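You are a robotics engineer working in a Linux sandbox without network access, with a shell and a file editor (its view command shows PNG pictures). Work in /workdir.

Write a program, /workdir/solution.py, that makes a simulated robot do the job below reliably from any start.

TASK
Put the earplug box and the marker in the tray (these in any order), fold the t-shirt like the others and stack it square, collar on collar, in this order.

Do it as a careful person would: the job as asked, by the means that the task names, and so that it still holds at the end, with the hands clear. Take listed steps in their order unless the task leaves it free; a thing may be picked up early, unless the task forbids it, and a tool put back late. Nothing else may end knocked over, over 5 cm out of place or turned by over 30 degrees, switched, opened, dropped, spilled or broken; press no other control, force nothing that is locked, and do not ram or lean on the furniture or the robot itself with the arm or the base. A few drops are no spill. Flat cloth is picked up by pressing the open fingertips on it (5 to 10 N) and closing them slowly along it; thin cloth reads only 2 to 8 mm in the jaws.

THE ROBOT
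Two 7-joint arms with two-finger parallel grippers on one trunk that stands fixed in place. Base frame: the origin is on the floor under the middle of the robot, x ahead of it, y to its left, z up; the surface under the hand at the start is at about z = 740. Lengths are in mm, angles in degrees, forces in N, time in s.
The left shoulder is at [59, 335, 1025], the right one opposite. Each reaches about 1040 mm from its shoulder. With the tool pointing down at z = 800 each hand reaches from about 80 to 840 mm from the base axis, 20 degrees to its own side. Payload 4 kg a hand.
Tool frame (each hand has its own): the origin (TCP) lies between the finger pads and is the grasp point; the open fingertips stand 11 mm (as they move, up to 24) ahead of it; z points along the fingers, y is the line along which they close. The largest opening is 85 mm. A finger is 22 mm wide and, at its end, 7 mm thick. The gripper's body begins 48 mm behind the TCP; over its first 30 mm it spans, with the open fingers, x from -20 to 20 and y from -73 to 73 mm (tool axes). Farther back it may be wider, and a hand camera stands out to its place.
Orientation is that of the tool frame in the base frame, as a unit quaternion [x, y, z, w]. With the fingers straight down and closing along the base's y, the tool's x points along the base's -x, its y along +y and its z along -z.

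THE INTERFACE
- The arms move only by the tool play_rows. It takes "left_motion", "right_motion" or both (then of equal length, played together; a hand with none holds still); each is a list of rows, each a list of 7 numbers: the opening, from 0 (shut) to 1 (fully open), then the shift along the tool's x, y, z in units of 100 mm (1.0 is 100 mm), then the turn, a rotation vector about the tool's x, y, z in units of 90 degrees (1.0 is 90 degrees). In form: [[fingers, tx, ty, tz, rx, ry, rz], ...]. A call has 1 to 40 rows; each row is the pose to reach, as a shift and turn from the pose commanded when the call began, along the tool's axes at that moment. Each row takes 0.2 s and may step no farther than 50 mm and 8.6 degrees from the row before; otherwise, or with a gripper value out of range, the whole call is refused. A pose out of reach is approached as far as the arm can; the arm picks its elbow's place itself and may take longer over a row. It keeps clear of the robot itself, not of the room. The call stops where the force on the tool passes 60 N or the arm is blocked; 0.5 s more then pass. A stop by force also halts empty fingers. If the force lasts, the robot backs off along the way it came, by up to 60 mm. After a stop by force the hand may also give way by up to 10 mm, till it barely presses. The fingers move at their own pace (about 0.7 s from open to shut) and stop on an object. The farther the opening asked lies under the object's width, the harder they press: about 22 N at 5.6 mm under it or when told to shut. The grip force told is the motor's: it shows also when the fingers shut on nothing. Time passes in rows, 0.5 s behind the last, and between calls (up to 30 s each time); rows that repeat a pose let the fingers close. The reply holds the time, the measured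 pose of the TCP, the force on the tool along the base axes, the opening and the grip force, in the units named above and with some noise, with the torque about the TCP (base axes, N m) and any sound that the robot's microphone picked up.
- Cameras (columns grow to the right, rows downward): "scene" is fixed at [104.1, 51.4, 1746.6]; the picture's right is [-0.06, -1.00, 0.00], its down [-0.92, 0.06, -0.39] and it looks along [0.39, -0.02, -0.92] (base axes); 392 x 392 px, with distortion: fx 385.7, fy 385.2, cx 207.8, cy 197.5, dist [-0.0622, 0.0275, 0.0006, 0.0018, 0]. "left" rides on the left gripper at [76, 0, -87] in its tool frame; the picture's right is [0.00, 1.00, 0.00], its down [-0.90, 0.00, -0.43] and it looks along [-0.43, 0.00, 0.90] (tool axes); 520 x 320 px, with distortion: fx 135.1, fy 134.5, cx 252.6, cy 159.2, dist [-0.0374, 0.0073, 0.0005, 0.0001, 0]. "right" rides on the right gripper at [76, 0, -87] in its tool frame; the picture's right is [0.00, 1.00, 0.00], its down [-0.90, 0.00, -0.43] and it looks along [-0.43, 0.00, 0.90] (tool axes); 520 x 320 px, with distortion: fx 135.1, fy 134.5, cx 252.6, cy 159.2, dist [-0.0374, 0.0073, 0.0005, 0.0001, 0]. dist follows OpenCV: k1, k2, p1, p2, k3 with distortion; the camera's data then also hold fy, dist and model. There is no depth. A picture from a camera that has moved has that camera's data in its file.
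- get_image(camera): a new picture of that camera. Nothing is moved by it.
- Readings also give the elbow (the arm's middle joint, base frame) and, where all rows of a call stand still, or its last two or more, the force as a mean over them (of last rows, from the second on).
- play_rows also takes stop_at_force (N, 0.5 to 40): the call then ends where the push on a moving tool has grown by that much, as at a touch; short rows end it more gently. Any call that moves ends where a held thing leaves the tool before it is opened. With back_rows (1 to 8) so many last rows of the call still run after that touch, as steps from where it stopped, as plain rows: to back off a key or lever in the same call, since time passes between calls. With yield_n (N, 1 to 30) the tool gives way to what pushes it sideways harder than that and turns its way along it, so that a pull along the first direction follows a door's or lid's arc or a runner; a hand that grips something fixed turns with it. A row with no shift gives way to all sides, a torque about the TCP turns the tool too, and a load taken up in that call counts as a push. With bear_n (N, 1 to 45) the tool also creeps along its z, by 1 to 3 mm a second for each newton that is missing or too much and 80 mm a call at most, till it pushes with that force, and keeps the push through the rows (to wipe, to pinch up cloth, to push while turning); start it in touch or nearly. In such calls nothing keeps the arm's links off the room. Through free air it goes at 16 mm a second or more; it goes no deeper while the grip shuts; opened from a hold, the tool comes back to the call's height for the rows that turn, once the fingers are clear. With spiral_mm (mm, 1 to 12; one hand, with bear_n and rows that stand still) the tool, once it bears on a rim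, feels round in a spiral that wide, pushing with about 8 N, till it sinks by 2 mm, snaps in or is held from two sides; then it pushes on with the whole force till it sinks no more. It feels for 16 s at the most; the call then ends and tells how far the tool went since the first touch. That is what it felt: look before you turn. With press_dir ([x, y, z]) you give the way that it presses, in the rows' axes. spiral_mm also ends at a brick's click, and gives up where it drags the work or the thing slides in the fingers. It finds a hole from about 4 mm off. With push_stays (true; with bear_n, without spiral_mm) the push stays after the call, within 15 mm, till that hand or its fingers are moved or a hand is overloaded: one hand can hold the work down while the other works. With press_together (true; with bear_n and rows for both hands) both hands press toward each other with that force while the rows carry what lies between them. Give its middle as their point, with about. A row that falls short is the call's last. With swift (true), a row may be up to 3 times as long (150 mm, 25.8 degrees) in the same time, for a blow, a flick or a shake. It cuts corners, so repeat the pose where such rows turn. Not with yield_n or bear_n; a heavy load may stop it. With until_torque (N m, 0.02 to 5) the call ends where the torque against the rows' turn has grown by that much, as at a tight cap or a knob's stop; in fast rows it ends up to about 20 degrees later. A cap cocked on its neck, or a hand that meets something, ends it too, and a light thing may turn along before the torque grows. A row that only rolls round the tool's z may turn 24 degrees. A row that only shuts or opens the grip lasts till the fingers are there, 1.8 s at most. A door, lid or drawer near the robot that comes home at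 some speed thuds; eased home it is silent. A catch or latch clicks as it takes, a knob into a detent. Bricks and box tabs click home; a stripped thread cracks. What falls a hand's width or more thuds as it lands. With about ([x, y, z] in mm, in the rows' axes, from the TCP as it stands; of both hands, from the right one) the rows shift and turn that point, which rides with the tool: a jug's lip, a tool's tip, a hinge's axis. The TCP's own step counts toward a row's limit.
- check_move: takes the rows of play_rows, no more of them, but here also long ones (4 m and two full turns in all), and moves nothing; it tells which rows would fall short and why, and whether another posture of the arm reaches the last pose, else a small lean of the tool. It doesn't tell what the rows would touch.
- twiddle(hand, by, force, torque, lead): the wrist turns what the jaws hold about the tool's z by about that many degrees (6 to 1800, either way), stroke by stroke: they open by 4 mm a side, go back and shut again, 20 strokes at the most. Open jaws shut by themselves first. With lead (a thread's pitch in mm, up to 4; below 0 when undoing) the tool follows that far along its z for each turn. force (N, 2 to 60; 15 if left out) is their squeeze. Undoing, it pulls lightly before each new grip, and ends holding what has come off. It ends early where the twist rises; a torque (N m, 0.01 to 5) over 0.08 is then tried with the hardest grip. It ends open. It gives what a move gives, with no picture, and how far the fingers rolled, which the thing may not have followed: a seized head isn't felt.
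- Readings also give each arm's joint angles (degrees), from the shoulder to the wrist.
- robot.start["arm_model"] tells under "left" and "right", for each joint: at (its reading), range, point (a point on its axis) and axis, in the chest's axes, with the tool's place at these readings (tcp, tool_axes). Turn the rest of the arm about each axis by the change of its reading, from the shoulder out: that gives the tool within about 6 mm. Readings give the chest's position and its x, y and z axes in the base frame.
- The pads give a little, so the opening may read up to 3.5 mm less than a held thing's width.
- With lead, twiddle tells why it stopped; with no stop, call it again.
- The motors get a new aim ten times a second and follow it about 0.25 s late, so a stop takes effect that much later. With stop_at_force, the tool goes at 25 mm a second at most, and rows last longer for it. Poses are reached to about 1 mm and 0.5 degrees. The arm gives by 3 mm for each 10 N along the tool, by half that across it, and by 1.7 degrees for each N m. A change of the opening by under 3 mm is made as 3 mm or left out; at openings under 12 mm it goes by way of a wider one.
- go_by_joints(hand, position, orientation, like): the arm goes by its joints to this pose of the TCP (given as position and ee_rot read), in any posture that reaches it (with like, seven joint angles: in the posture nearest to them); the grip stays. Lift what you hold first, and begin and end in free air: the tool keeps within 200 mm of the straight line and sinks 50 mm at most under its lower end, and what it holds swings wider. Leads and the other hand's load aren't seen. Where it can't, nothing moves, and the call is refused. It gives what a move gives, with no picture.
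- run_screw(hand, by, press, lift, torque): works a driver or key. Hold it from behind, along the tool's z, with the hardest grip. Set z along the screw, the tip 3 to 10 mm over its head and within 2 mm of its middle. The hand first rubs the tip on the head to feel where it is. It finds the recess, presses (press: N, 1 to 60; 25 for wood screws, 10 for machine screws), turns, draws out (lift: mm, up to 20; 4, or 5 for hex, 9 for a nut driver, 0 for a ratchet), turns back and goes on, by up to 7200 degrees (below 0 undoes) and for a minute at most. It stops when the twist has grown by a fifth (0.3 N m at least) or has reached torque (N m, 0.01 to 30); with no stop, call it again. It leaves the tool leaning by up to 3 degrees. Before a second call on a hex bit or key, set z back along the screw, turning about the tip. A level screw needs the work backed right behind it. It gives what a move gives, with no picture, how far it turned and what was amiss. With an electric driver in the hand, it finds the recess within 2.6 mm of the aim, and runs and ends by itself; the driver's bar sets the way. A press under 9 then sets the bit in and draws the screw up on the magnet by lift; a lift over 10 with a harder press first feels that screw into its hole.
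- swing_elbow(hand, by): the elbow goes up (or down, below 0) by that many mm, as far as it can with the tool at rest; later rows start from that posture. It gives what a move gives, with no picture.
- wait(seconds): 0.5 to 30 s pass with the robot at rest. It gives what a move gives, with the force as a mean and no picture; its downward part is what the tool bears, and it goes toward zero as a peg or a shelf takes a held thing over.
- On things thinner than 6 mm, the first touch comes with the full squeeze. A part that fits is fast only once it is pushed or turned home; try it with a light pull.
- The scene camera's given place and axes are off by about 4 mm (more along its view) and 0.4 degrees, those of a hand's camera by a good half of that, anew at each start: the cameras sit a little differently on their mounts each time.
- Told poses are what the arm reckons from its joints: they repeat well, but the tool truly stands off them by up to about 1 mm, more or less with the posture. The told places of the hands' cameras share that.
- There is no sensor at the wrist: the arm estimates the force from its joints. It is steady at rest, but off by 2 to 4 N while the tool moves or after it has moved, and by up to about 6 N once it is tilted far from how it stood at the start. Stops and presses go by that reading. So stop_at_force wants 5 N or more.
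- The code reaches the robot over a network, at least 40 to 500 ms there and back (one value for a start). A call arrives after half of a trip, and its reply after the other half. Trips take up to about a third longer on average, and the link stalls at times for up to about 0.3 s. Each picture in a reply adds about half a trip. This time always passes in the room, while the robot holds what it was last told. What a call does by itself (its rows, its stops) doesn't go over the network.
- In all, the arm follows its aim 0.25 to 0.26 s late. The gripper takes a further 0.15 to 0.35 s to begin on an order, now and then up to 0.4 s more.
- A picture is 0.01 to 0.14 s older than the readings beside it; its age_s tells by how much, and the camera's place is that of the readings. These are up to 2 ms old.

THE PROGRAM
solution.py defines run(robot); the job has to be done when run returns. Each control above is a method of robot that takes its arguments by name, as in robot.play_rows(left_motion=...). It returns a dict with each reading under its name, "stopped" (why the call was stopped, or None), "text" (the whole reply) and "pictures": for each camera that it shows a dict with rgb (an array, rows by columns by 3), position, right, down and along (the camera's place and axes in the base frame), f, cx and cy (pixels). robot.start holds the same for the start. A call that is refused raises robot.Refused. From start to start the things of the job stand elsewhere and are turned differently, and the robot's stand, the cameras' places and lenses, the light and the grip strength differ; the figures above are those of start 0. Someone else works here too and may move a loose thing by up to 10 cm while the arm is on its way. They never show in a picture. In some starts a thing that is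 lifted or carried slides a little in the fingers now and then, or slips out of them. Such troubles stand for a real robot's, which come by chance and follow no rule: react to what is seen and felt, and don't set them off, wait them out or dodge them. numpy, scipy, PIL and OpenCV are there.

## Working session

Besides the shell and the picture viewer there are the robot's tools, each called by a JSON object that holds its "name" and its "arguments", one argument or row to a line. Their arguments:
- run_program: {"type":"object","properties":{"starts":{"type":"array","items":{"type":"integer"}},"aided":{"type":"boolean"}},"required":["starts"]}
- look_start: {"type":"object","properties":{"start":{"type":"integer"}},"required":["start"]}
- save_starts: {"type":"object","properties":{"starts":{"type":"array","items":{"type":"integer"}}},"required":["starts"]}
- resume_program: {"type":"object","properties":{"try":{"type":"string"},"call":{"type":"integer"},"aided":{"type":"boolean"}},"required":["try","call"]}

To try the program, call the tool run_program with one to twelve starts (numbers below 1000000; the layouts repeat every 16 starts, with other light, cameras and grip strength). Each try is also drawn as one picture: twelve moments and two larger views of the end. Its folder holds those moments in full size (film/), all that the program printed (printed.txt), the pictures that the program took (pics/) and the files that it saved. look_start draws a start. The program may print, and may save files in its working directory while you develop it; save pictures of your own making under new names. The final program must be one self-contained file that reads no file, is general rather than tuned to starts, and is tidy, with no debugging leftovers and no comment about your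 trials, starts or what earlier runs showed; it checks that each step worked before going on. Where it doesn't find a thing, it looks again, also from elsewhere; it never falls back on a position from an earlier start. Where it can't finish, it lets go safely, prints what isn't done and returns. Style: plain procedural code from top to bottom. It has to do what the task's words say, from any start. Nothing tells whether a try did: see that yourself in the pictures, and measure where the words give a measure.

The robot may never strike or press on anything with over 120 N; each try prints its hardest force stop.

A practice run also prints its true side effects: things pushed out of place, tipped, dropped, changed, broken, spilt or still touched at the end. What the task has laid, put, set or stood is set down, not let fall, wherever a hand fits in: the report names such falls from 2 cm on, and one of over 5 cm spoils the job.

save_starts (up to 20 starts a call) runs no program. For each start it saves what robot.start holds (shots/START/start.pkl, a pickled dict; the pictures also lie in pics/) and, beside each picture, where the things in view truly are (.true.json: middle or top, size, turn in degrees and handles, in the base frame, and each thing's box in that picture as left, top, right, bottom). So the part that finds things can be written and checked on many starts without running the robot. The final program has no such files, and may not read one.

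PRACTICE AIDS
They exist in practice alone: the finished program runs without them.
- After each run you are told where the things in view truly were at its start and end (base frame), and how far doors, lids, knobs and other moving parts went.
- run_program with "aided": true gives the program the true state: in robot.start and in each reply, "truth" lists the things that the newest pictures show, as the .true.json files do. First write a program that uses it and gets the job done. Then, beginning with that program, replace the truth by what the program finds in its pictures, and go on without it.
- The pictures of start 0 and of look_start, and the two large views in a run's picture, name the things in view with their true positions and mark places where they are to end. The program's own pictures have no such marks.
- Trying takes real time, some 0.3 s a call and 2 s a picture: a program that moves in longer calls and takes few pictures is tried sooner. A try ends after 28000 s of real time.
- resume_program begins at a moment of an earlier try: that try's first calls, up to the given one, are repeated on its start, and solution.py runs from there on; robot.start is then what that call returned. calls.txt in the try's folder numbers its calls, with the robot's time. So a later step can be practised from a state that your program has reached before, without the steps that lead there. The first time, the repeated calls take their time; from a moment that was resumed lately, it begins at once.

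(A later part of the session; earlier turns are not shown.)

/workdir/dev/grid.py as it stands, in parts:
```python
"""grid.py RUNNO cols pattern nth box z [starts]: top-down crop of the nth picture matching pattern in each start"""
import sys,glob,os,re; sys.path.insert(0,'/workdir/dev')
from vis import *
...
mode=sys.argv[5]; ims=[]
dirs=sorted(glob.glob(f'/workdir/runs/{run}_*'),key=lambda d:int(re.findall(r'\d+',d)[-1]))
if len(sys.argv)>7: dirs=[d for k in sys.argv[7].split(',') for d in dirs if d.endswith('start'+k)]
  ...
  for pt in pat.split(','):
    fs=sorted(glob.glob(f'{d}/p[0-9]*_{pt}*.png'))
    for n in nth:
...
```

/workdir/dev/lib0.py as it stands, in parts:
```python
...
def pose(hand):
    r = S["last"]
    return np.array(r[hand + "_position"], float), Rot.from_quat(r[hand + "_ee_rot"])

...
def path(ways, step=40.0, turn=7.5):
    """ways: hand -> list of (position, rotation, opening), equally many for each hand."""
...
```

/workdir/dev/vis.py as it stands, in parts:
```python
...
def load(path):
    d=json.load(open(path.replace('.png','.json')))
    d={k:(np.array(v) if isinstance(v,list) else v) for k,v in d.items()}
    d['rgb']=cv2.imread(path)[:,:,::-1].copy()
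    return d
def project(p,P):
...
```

View /tmp/s1.png

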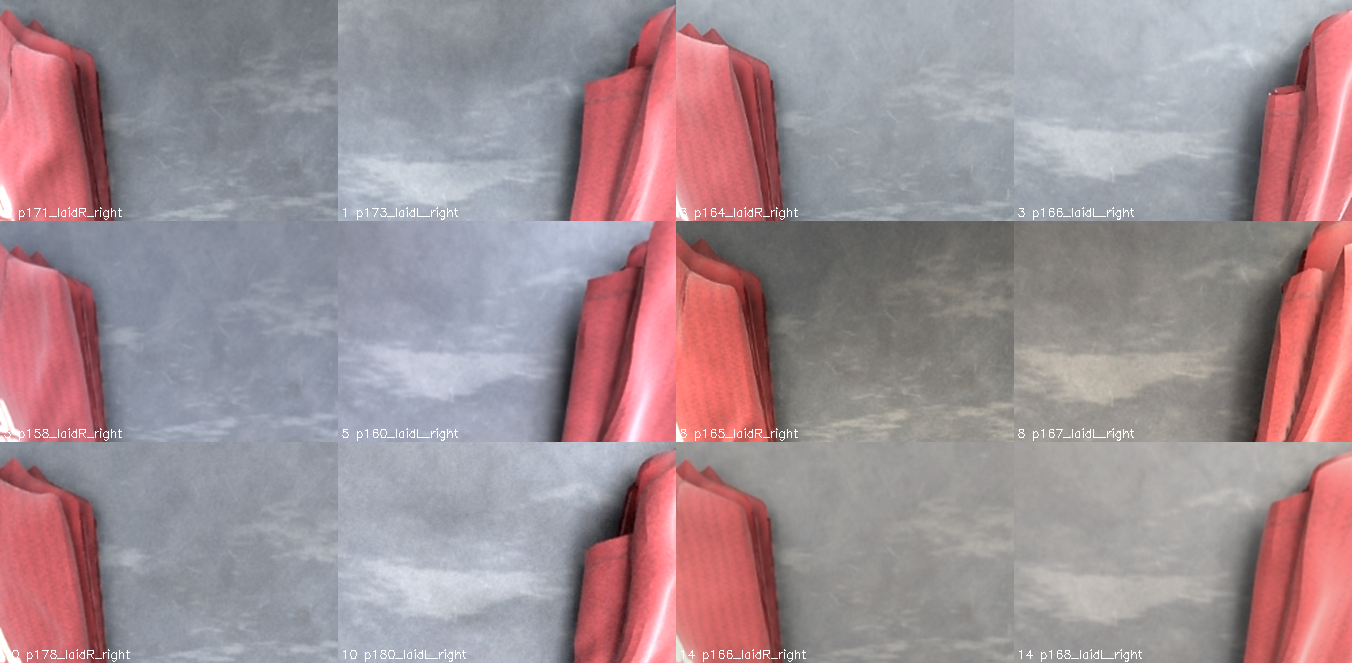

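View /tmp/s2.png

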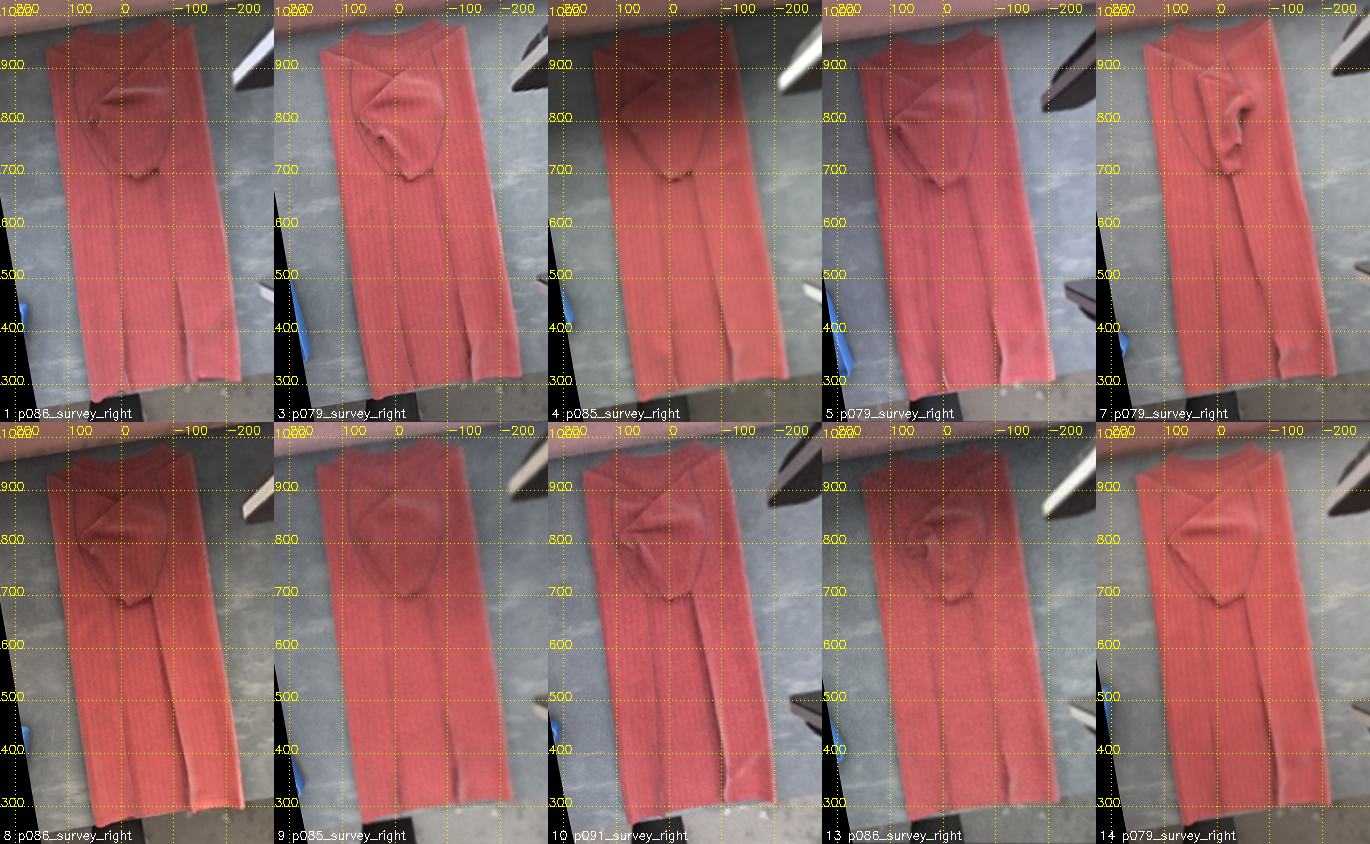

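View /tmp/s.png

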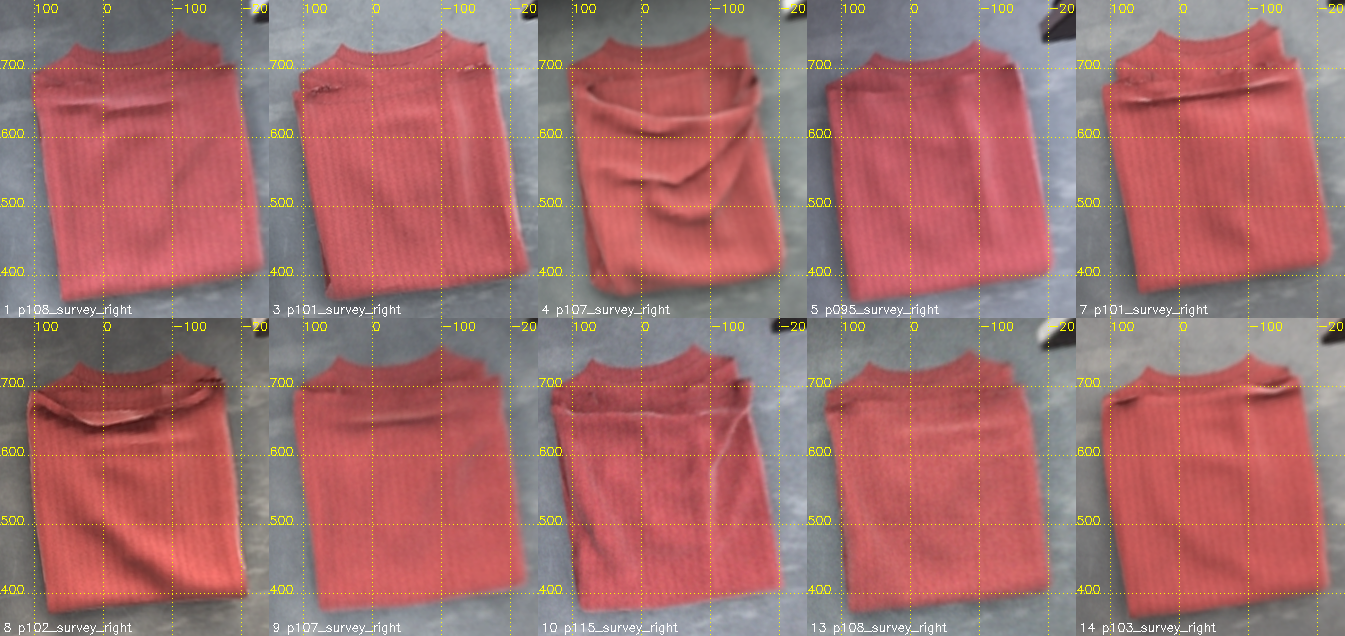

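```bash
cd /workdir && python3 dev/grid.py 014 4 pinch_left,flip0_left,flip1_left,flip2_left,pinch_right,flip0_right,flip1_right,flip2_right -1 raw100,420,40,320 1.05 14,5; sed -n '/NOTE packet/,/laid_right/p' runs/014_start14/log.txt | cut -c1-200
```

```text
   NOTE packet [559.7 -49.1   9.1] [154.23566329 152.9114275 ] -180.00249131023884 184.17831781932284
#122 turn_onto_pile/travel t=275 real 5 n=13  | l [414, -72, 849, 9, 0, 0] F[1, -1, 1] w50.5 e[262, 149, 1347] | r [658, -499, 920, 9, 0, 0] F[1, -1, 0] w50.5 e[345, -506, 1280]
#123 turn_onto_pile/take t=277 real 2 n=4  | l [415, -224, 830, 9, 13, 12] F[2, 0, 2] w50.5 e[218, -9, 1217]
#124 p124_take_left top 781.0 neck [727.0, -32.0]
#125 turn_onto_pile/take t=279 real 13 n=4  | l [433, -192, 746, 9, 6, 10] F[2, -1, 2] w50.5 e[262, 3, 1197]
#126 turn_onto_pile/take t=283 real 91 n=11  | l [431, -169, 748, 9, 5, 21] F[2, -4, 6] w6.9 e[261, -20, 1145]
   NOTE pinch {'left': ('packet', 6.9)}
#127 p127_pinch_left top 784.0 neck [725.0, -35.0]
#128 turn_onto_pile/take t=286 real 42 n=5  | l [433, -190, 771, 9, 7, 10] F[0, -1, 2] w56.4 e[257, 8, 1210]
#129 turn_onto_pile/take t=287 real 3 n=2  | l [415, -223, 830, 9, 13, 11] F[2, -2, 1] w50.5 e[216, -8, 1221]
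#130 p130_take_left top 781.0 neck [724.0, -35.0]
#131 turn_onto_pile/take t=289 real 11 n=4  | l [433, -181, 744, 9, 2, 9] F[2, -4, 3] w50.5 e[277, 14, 1198]
#132 turn_onto_pile/take t=293 real 72 n=11  | l [430, -157, 748, 9, 1, 20] F[1, -4, 5] w8.2 e[276, -9, 1148]
   NOTE pinch {'left': ('packet', 8.2)}
#133 p133_pinch_left top 784.0 neck [723.0, -37.0]
#134 turn_onto_pile t=296 real 57 n=6  | l [428, -153, 758, 9, 2, -15] F[3, -1, 1] w7.9 e[310, 130, 1298]
#135 turn_onto_pile t=298 real 47 n=8  | r [687, -185, 898, 9, 0, 0] F[0, -2, 0] w50.5 e[412, -330, 1255]
#136 turn_onto_pile/take t=300 real 33 n=2  | r [687, -181, 831, 9, -1, 9] F[-1, 0, -2] w50.5 e[425, -381, 1229]
#137 p137_take_right top 795.0 neck [723.0, -37.0]
#138 turn_onto_pile/take t=303 real 31 n=4  | r [682, -159, 744, 9, -1, 9] F[-1, -1, -1] w50.8 e[445, -366, 1192]
#139 turn_onto_pile/take t=307 real 97 n=11  | r [679, -133, 747, 9, -3, 20] F[0, -2, 6] w6.9 e[446, -401, 1176]
   NOTE pinch {'right': ('packet', 6.9)}
#140 p140_pinch_right top 795.0 neck [723.0, -39.0]
#141 turn_onto_pile/take t=309 real 57 n=5  | r [680, -160, 766, 9, -2, 9] F[-1, -3, 0] w56.4 e[439, -363, 1206]
#142 turn_onto_pile/take t=311 real 28 n=2  | r [686, -180, 831, 9, -2, 9] F[-1, -1, -2] w50.5 e[424, -373, 1232]
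#143 p143_take_right top 795.0 neck [724.0, -40.0]
#144 turn_onto_pile/take t=314 real 29 n=4  | r [681, -153, 743, 9, -1, 9] F[0, -1, 1] w50.5 e[444, -360, 1194]
#145 turn_onto_pile/take t=317 real 88 n=11  | r [677, -129, 747, 9, -3, 20] F[-1, -3, 5] w7.6 e[447, -396, 1176]
   NOTE pinch {'right': ('packet', 7.6)}
#146 p146_pinch_right top 795.0 neck [723.0, -40.0]
#147 turn_onto_pile t=321 real 91 n=14  | l [419, -104, 1089, 9, 10, -28] F[2, 0, 0] w7.9 e[165, 290, 1430] | r [671, -78, 1083, 9, 13, 6] F[-1, -1, -2] w7.3 e[343, -287, 1333]
   NOTE flip 0
#148 p148_flip0_left top 1122.0 neck [720.0, -84.0]
#149 p149_flip0_right top 1122.0 neck [719.0, -86.0]
#150 turn_onto_pile t=327 real 99 n=18  | l [455, -566, 1033, 10, 26, -72] F[5, -3, 5] w7.6 e[260, 18, 1225] | r [707, -522, 1033, 10, 24, -7] F[-1, -2, -1] w7.3 e[258, -484, 1363]
   NOTE flip 1
#151 p151_flip1_left top 1066.0 neck [758.0, -516.0]
#152 p152_flip1_right top 1066.0 neck [758.0, -516.0]
#153 turn_onto_pile t=332 real 77 n=14  | l [406, -295, 797, 10, 10, -28] F[3, -2, 5] w7.9 e[258, 76, 1295] | r [661, -254, 795, 10, 5, 0] F[-1, -4, 1] w7.6 e[390, -387, 1279]
   NOTE flip 2
#154 p154_flip2_left top 832.0 neck [724.0, -348.0]
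#155 p155_flip2_right top 832.0 neck [724.0, -348.0]
#156 turn_onto_pile/release t=335 real 28 n=1  | r [660, -252, 794, 10, 5, 1] F[-2, -1, -1] w32.3 e[391, -388, 1277]
#157 turn_onto_pile/release t=338 real 42 n=8  | r [647, -174, 895, 10, 5, 1] F[0, -1, 0] w32.3 e[365, -342, 1314]
#158 turn_onto_pile t=341 real 61 n=9  | r [753, -521, 951, 0, 7, -2] F[0, -1, 0] w85.1 e[404, -463, 1227]
#159 turn_onto_pile t=343 real 30 n=4  | l [406, -297, 796, 10, 7, 1] F[2, -2, 5] w7.9 e[233, -22, 1177]
#160 turn_onto_pile/release t=345 real 20 n=1  | l [407, -295, 794, 10, 7, 1] F[1, 0, 3] w32.0 e[233, -21, 1178]
#161 turn_onto_pile/release t=347 real 23 n=8  | l [392, -217, 895, 10, 8, 1] F[2, -2, 2] w32.0 e[209, 49, 1300]
#162 turn_onto_pile/park_left/travel t=351 real 3 n=13  | l [399, 270, 933, -20, 0, 0] F[0, -2, -1] w85.1 e[141, 322, 1438]
   NOTE laid [ 576.17690077 -379.88909416    9.75702643]
#163 travel t=356 real 4 n=15  | r [574, -370, 1059, 99, 0, 0] F[0, -1, 0] w85.1 e[276, -462, 1361]
#164 p164_laid_right top 812.0 neck [721.0, -341.0]
```

View /tmp/s.png

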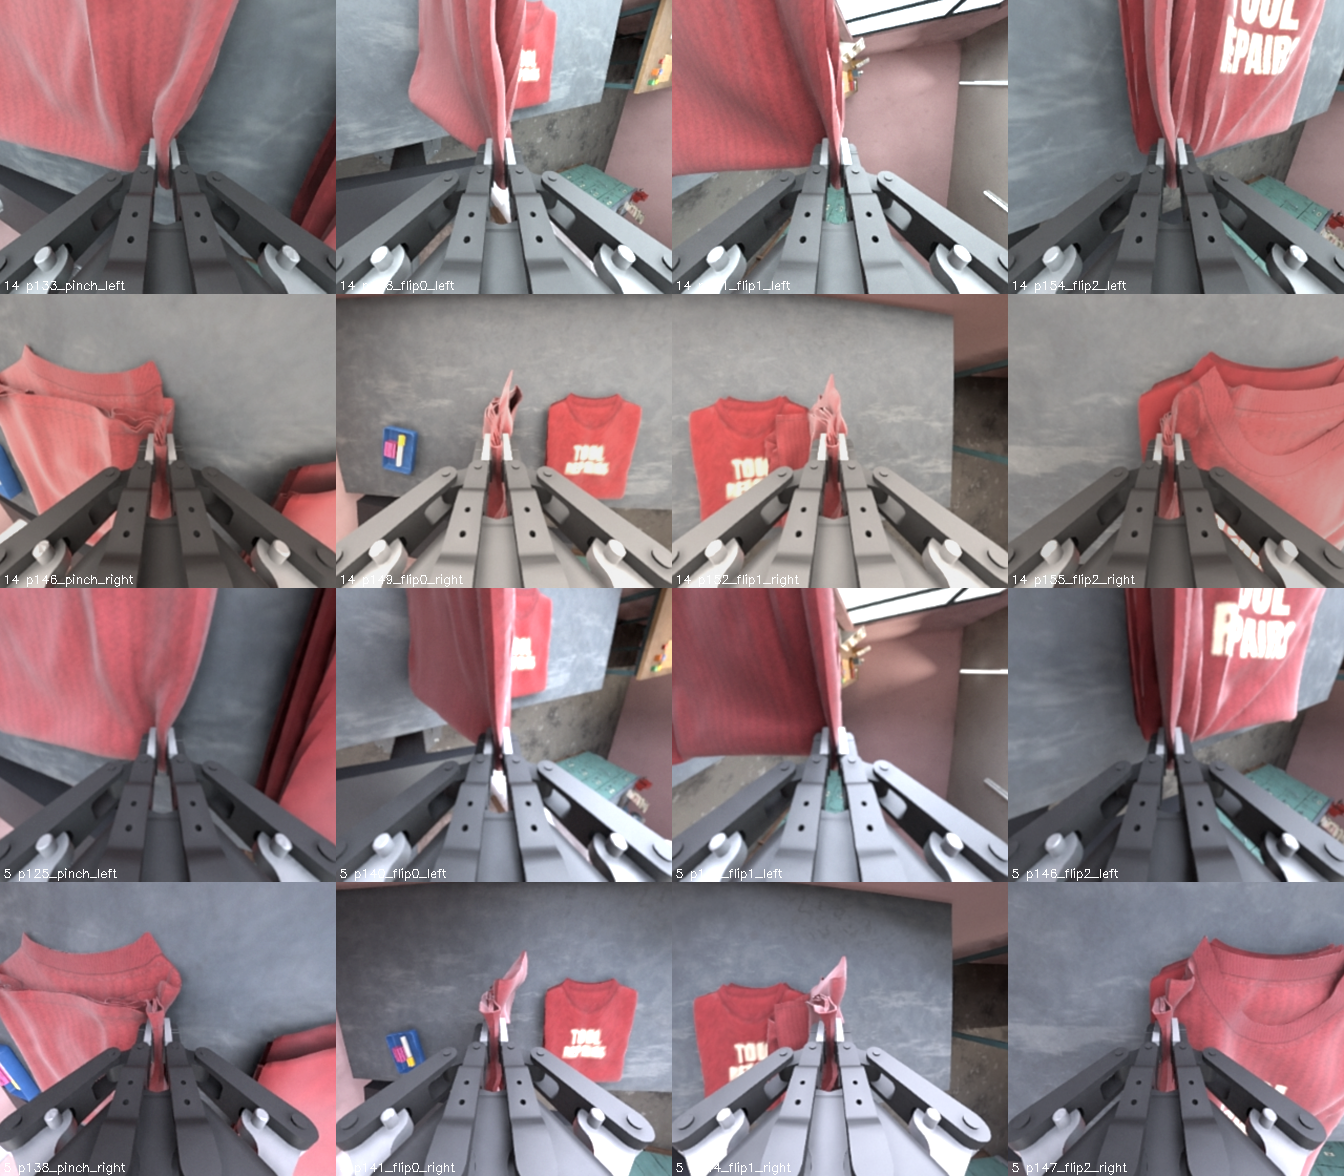

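```bash
cd /workdir && for k in 1 3 4 5 8 10 13 14; do echo "== $k"; grep -E "locate pile|NOTE pushed|   truth" runs/014_start$k/log.txt | cut -c1-170 | sed 's/   NOTE//; s/   locate//' | tr '\n' ';'; echo; done; grep -A1 put_in_tray_left runs/014_start12/log.txt | head -8; python3 - <<'E'
import json
for t in json.load(open('/workdir/shots/1/pics/000_left.true.json')) if isinstance(json.load(open('/workdir/shots/1/pics/000_left.true.json')),list) else json.load(open('/workdir/shots/1/pics/000_left.true.json')).values(): print(t)
E
cd /workdir; python3 dev/grid.py 014 3 hover_left -1 raw 0.85 1,4,10 && cp /tmp/s.png /tmp/a.png; python3 dev/grid.py 014 3 take_ -1 raw 0.85 7,9,14 && cp /tmp/s.png /tmp/b.png;  python3 dev/grid.py 014 3 put_in_tray 1,-1 raw 0.85 12,11; python3 -c "
import cv2,numpy as np
a=[cv2.imread(f'/tmp/{n}.png') for n in 'abs']; cv2.imwrite('/tmp/s.png',np.vstack([i[:272] for i in a]))"
```

```text
== 1
 pile [706.0, -733.5, 1.9] 0.96; pile [708.2, -621.9, 1.1] 0.96; pushed [ 702. -624.    2.] [ 708. -622.    1.]; pile [596.7, -374.4, 7.3] 0.96; pushed [ 580. -393.    9.] [ 597. -374.    7.];   truth {'folded red t-shirt': ([599.0, -376.0, 769.0], -81.0), 'lower': ([602.0, -388.0, 750.0], -83.0)}; pile with the shirt [683.8, -720.9, -0.4] 0.95; pushed [ 706. -734.    2.] [ 684. -721.   -0.];    log("   truth", {k: (t["centre"], t.get("yaw")) for k, t in D["truth"].items() if k != "red t-shirt"});
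== 3
 pile [673.4, -732.6, 7.8] 0.96; pile [657.3, -626.2, 9.4] 0.96; pushed [ 658. -624.    8.] [ 657. -626.    9.]; pile [579.2, -382.0, 10.8] 0.96; pushed [ 580. -386.    8.] [ 579. -382.   11.];   truth {'folded red t-shirt': ([578.0, -379.0, 769.0], -80.0), 'lower': ([585.0, -387.0, 750.0], -81.0)}; pile with the shirt [645.7, -726.8, 5.0] 0.95; pushed [ 673. -733.    8.] [ 646. -727.    5.];    log("   truth", {k: (t["centre"], t.get("yaw")) for k, t in D["truth"].items() if k != "red t-shirt"});
== 4
 pile [644.7, -713.3, -0.5] 0.97; pile [648.3, -600.6, 1.1] 0.96; pushed [ 646. -603.   -0.] [ 648. -601.    1.]; pile [580.4, -376.9, 9.3] 0.96; pushed [ 580. -381.    7.] [ 580. -377.    9.];   truth {'folded red t-shirt': ([584.0, -376.0, 769.0], -81.0), 'lower': ([589.0, -381.0, 750.0], -82.0)}; pile with the shirt [625.9, -704.6, -0.1] 0.95; pushed [ 645. -713.   -0.] [ 626. -705.   -0.];    log("   truth", {k: (t["centre"], t.get("yaw")) for k, t in D["truth"].items() if k != "red t-shirt"});
== 5
 pile [614.7, -731.7, 3.5] 0.98; pile [607.4, -618.2, 6.0] 0.96; pushed [ 608. -622.    4.] [ 607. -618.    6.]; pile [573.6, -364.6, 10.0] 0.95; pushed [ 580. -368.    7.] [ 574. -365.   10.];   truth {'folded red t-shirt': ([574.0, -365.0, 769.0], -81.0), 'lower': ([580.0, -369.0, 750.0], -82.0)}; pile with the shirt [600.6, -713.2, -1.2] 0.95; pushed [ 615. -732.    4.] [ 601. -713.   -1.];    log("   truth", {k: (t["centre"], t.get("yaw")) for k, t in D["truth"].items() if k != "red t-shirt"});
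== 8
 pile [613.9, -727.4, 15.3] 0.94; pile [569.1, -624.5, 18.8] 0.95; pushed [ 585. -621.   15.] [ 569. -624.   19.]; pile [567.7, -379.9, 8.3] 0.95; pushed [ 580. -379.    5.] [ 568. -380.    8.];   truth {'folded red t-shirt': ([572.0, -376.0, 769.0], -82.0), 'lower': ([581.0, -380.0, 750.0], -85.0)}; pile with the shirt [600.9, -723.7, 18.0] 0.92; pushed [ 614. -727.   15.] [ 601. -724.   18.];    log("   truth", {k: (t["centre"], t.get("yaw")) for k, t in D["truth"].items() if k != "red t-shirt"});
== 10
 pile [620.8, -700.1, 2.3] 0.96; pile [615.8, -587.1, 4.4] 0.96; pushed [ 616. -590.    2.] [ 616. -587.    4.]; pile [574.6, -361.0, 10.6] 0.96; pushed [ 580. -364.    8.] [ 575. -361.   11.];   truth {'folded red t-shirt': ([575.0, -362.0, 769.0], -80.0), 'lower': ([580.0, -365.0, 750.0], -81.0)}; pile with the shirt [569.8, -682.1, -10.1] 0.95; pushed [ 621. -700.    2.] [ 570. -682.  -10.];    log("   truth", {k: (t["centre"], t.get("yaw")) for k, t in D["truth"].items() if k != "red t-shirt"});
== 13
 pile [654.3, -727.3, 3.3] 0.97; pile [647.9, -616.1, 5.4] 0.96; pushed [ 648. -617.    3.] [ 648. -616.    5.]; pile [578.3, -366.7, 8.9] 0.96; pushed [ 580. -371.    7.] [ 578. -367.    9.];   truth {'folded red t-shirt': ([578.0, -364.0, 769.0], -82.0), 'lower': ([584.0, -371.0, 750.0], -83.0)}; pile with the shirt [641.9, -710.3, 2.2] 0.95; pushed [ 654. -727.    3.] [ 642. -710.    2.];    log("   truth", {k: (t["centre"], t.get("yaw")) for k, t in D["truth"].items() if k != "red t-shirt"});
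== 14
 pile [629.3, -729.4, 3.6] 0.96; pile [625.9, -617.0, 5.3] 0.96; pushed [ 622. -620.    4.] [ 626. -617.    5.]; pile [576.2, -379.9, 9.8] 0.96; pushed [ 580. -384.    8.] [ 576. -380.   10.];   truth {'folded red t-shirt': ([578.0, -378.0, 769.0], -80.0), 'lower': ([583.0, -384.0, 750.0], -82.0)}; pile with the shirt [613.2, -715.3, 2.8] 0.94; pushed [ 629. -729.    4.] [ 613. -715.    3.];    log("   truth", {k: (t["centre"], t.get("yaw")) for k, t in D["truth"].items() if k != "red t-shirt"});
#9 p009_put_in_tray_left top 746.0 neck [1003.0, -173.0]
   locate earplug box [345.5, 16.0, 142.9] 0.99 [346.0, 16.0, 751.0] -36.0
--
#25 p025_put_in_tray_left top 746.0 neck [1003.0, -173.0]
   locate marker [599.7, 122.1, 8.8] 0.73 [546.0, 116.0, 749.0] 9.0
--
#34 p034_put_in_tray_left top 746.0 neck [1003.0, -173.0]
   locate marker [603.6, 122.1, 8.1] 0.72 [546.0, 116.0, 749.0] 9.0
0.0
[{'name': 'earplug box', 'centre': [321.0, 70.0, 751.0], 'size': [55.0, 40.0, 22.0], 'yaw': -39.0, 'tilt': 0, 'foot_top_z': [740.0, 762.0], 'box': [196, 72, 222, 101]}, {'name': 'tray inside', 'top': [381.0, 245.0, 744.0], 'size': [100.0, 150.0], 'yaw': -95.0}, {'name': 'marker', 'centre': [447.0, 79.0, 749.0], 'size': [120.0, 18.0, 18.0], 'yaw': 16.0, 'tilt': 11, 'foot_top_z': [738.0, 759.0], 'box': [207, 112, 228, 151]}, {'name': 'red t-shirt', 'centre': [694.0, -223.0, 742.0], 'corners': [[292.0, -35.0, 742.0], [370.0, -526.0, 742.0], [923.0, -563.0, 742.0], [806.0, 171.0, 742.0]], 'top_z': 746.0, 'own_corners': [[370.0, -526.0, 742.0], [292.0, -35.0, 742.0], [817.0, 163.0, 741.0], [930.0, -552.0, 741.0]], 'lies_open': 1.0, 'neck': [1003.0, -174.0, 742.0], 'box': [16, 76, 250, 243]}, {'name': 'tray', 'centre': [381.0, 245.0, 755.0], 'size': [110.0, 160.0, 30.0], 'yaw': -95.0, 'tilt':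 0, 'foot_top_z': [740.0, 770.0], 'box': [251, 76, 298, 140]}]
```

View /tmp/s.png

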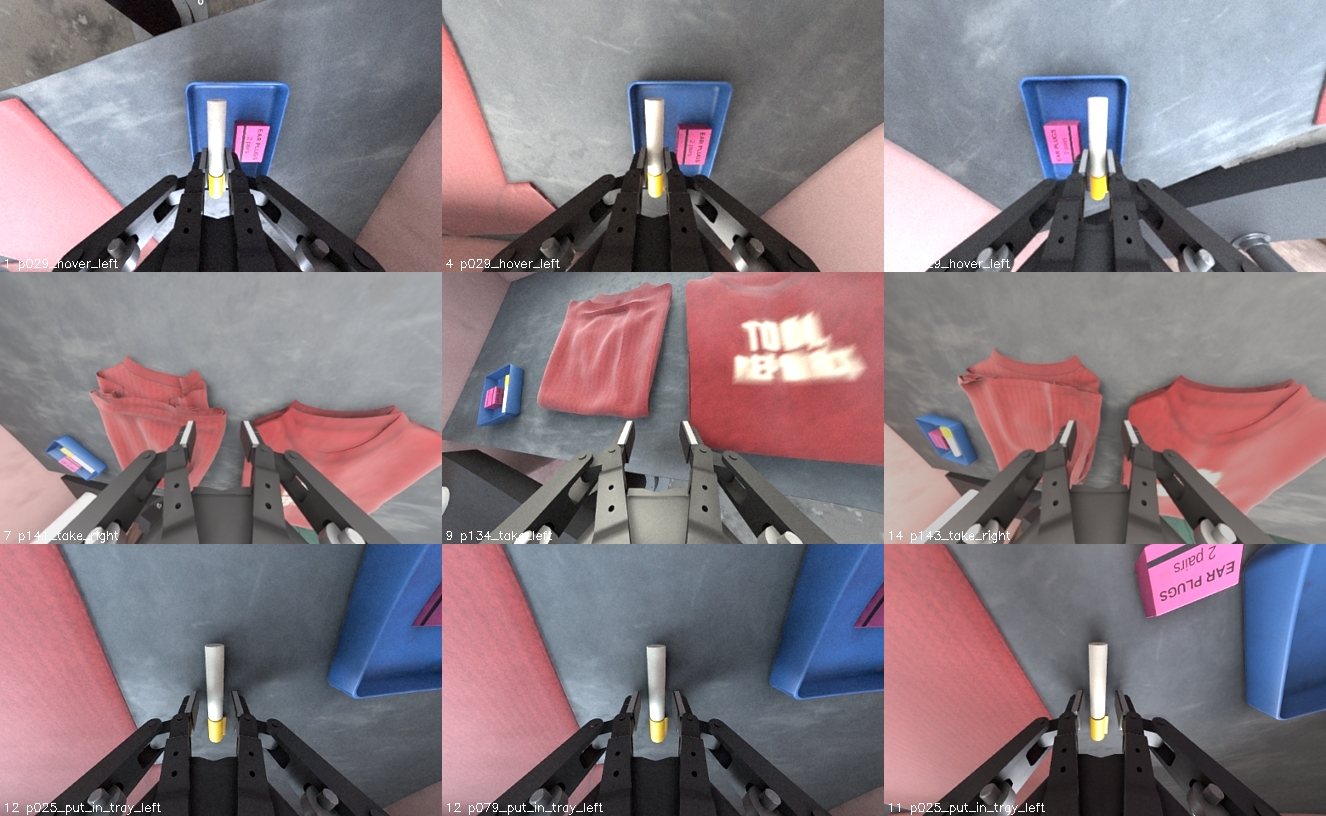

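```bash
cd /workdir && cat > dev/frame.py <<'E'
"""frame.py RUN cols pattern nth z mmpp [starts]: top-down view in the frame of the pile's true pose (or of the packet)"""
import sys,glob,os,re; sys.path.insert(0,'/workdir/dev')
from vis import *
run,cols,pat,nth,z,s=sys.argv[1],int(sys.argv[2]),sys.argv[3],[int(a) for a in sys.argv[4].split(',')],float(sys.argv[5]),float(sys.argv[6])
dirs=sorted(glob.glob(f'/workdir/runs/{run}_*'),key=lambda d:int(re.findall(r'\d+',d)[-1]))
if len(sys.argv)>7: dirs=[d for k in sys.argv[7].split(',') for d in dirs if d.endswith('start'+k)]
ims=[]
for d in dirs:
  log=open(d+'/log.txt').read()
  for pt in pat.split(','):
    for n in nth:
        fs=sorted(glob.glob(f'{d}/p[0-9]*_{pt}*.png'))
        try: f=fs[n]
        except IndexError: continue
        p=load(f); T=json.load(open(f[:-4]+'.json'))['truth']
        after=log[log.index(os.path.basename(f)[:-4]):].split('\n')[1]
        g=re.search(r'locate (.*) \[(.*?)\] ',after)
        if g and ('pile' not in g[1] or 'folded red t-shirt' not in T): pose=[float(a) for a in g[2].split(',')]
        elif 'folded red t-shirt' in T: t=T['folded red t-shirt']; pose=[*t['centre'][:2],t['yaw']+90]
        else: continue
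        U,V=np.meshgrid(np.arange(210,-215,-s),np.arange(185,-185,-s),indexing='ij'); a=np.radians(pose[2])
        X=pose[0]+U*np.cos(a)-V*np.sin(a); Y=pose[1]+U*np.sin(a)+V*np.cos(a)
        u,v=project(p,np.stack([X,Y,np.full_like(X,z)],-1))
        im=cv2.remap(p['rgb'][:,:,::-1].copy(),u.astype('f4'),v.astype('f4'),cv2.INTER_CUBIC).astype(np.float32)
        im=np.clip(im*min(2.2,210/np.percentile(im[:,:,2],70)),0,255).astype(np.uint8)
        for uu in (-186,186): im[int((210-uu)/s),::5]=(0,255,255)
        for vv in (-143,0,143): im[::5 if vv else 12,int((185-vv)/s)]=(0,255,255)
        cv2.putText(im,d.split('_')[-1][5:]+' '+os.path.basename(f)[:-10]+' top %s'%T.get('red t-shirt',{}).get('top_z',''),(3,im.shape[0]-5),0,.4,(255,255,255)); ims.append(im)
while len(ims)%cols: ims.append(ims[0]*0)
cv2.imwrite('/tmp/s.png',np.vstack([np.hstack(ims[r:r+cols]) for r in range(0,len(ims),cols)]))
E
python3 dev/frame.py 014 4 survey 9 755 1.1 1,5,13,14 && cp /tmp/s.png /tmp/a.png && python3 dev/frame.py 014 4 laid_ 0 790 1.1 1,5,13,14 && cp /tmp/s.png /tmp/b.png && python3 dev/frame.py 014 4 survey 8 775 1.1 1,5,13,14 && python3 -c "
import cv2,numpy as np
cv2.imwrite('/tmp/s.png',np.vstack([cv2.imread(f'/tmp/{n}.png') for n in 'asb']))"
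```

```text
(no output)
```

View /tmp/s.png

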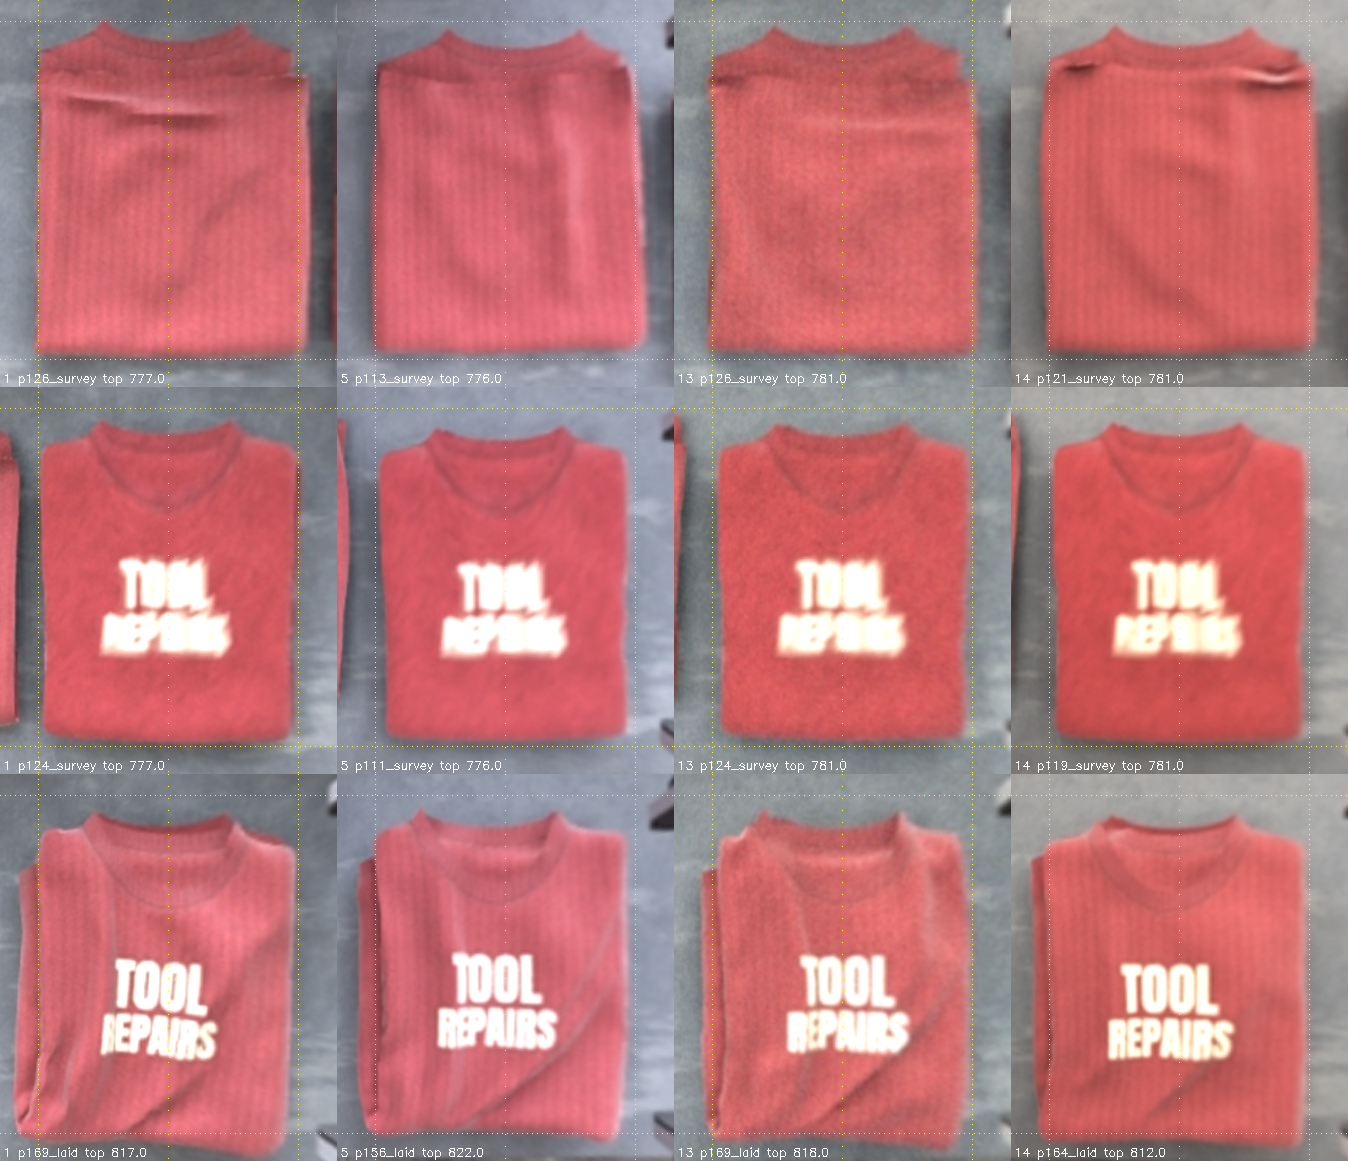

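```bash
cd /workdir && for k in 1 3 4 5 7 8 9 10 13 14; do grep -A1 "NOTE left edge" runs/014_start$k/log.txt | tr -d '\n' | cut -c18-; grep -E "locate (flat|shirt|folded)" runs/014_start$k/log.txt | awk '{printf "%s ", $NF}'; echo; done; grep -E "locate (flat|shirt)" runs/014_start14/log.txt; grep -E "fold_left_side t=|fold_right_side t=" runs/014_start14/log.txt | cut -c1-200
```

```text
 [[640. 141.] [ 30. 154.]]
0.99 0.97 0.97 0.95 0.94 
 [[640. 139.] [ 30. 151.]]
0.98 0.98 0.97 0.96 0.96 
 [[640. 139.] [ 30. 150.]]
0.98 0.97 0.96 0.95 0.95 
 [[640. 142.] [ 30. 148.]]
0.96 0.96 0.96 0.94 0.93 
 [[640. 138.] [ 30. 159.]]
0.98 0.95 0.92 0.95 0.95 
 [[640. 144.] [ 30. 154.]]
0.98 0.96 0.97 0.95 0.95 
 [[640. 139.] [ 30. 153.]]
0.99 0.97 0.97 0.93 0.92 
 [[640. 138.] [ 30. 153.]]
0.99 0.98 0.97 0.96 0.95 
 [[640. 138.] [ 30. 145.]]
0.97 0.98 0.96 0.96 0.96 
 [[640. 140.] [ 30. 153.]]
0.97 0.97 0.96 0.93 0.93 
   locate flat shirt [324.7, -278.8, 8.8] 0.97
   locate shirt with one side folded [290.9, -76.8, 8.2] 0.97
   locate shirt with both sides folded [288.1, -73.8, 7.7] 0.96
#49 fold_left_side t=92 real 172 n=26  | l [833, -43, 757, -11, 26, -12] F[0, 0, 1] w4.0 e[428, 169, 1149] | r [305, 27, 749, 9, 0, 0] F[0, -1, 3] w5.0 e[231, -123, 1349]
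#63 fold_right_side t=123 real 63 n=5  | l [341, -288, 756, 8, 4, -30] F[0, 0, 4] w5.0 e[275, 76, 1282]
#64 fold_right_side t=127 real 101 n=8  | r [875, -383, 901, 8, 21, -1] F[0, 0, 0] w40.3 e[443, -365, 1196]
#70 fold_right_side t=141 real 96 n=18  | l [321, -132, 756, 8, 4, -30] F[3, -1, 3] w4.3 e[302, 168, 1328] | r [809, 74, 758, 28, 24, 13] F[0, 0, 0] w4.0 e[420, -153, 1153]
#73 fold_right_side t=149 real 111 n=13  | r [640, -428, 948, 20, 0, 0] F[0, -2, -1] w85.1 e[332, -392, 1339]
#74 fold_right_side t=151 real 46 n=4  | l [323, -132, 753, 8, 0, 0] F[2, -3, 3] w4.3 e[232, 72, 1309]
```

{"name": "save_starts", "arguments": {
  "starts": [200,201,202,203,204,205,206,207,208,210,211,214]
}}

```text
shots/200: start.pkl, pics/000_scene.true.json, pics/000_right.true.json, pics/000_left.true.json
shots/201: start.pkl, pics/000_scene.true.json, pics/000_right.true.json, pics/000_left.true.json
shots/202: start.pkl, pics/000_scene.true.json, pics/000_right.true.json, pics/000_left.true.json
shots/203: start.pkl, pics/000_scene.true.json, pics/000_right.true.json, pics/000_left.true.json
shots/204: start.pkl, pics/000_scene.true.json, pics/000_right.true.json, pics/000_left.true.json
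shots/205: start.pkl, pics/000_scene.true.json, pics/000_right.true.json, pics/000_left.true.json
shots/206: start.pkl, pics/000_scene.true.json, pics/000_right.true.json, pics/000_left.true.json
shots/207: start.pkl, pics/000_scene.true.json, pics/000_right.true.json, pics/000_left.true.json
shots/208: start.pkl, pics/000_scene.true.json, pics/000_right.true.json, pics/000_left.true.json
shots/210: start.pkl, pics/000_scene.true.json, pics/000_right.true.json, pics/000_left.true.json
shots/211: start.pkl, pics/000_scene.true.json, pics/000_right.true.json, pics/000_left.true.json
shots/214: start.pkl, pics/000_scene.true.json, pics/000_right.true.json, pics/000_left.true.json
```

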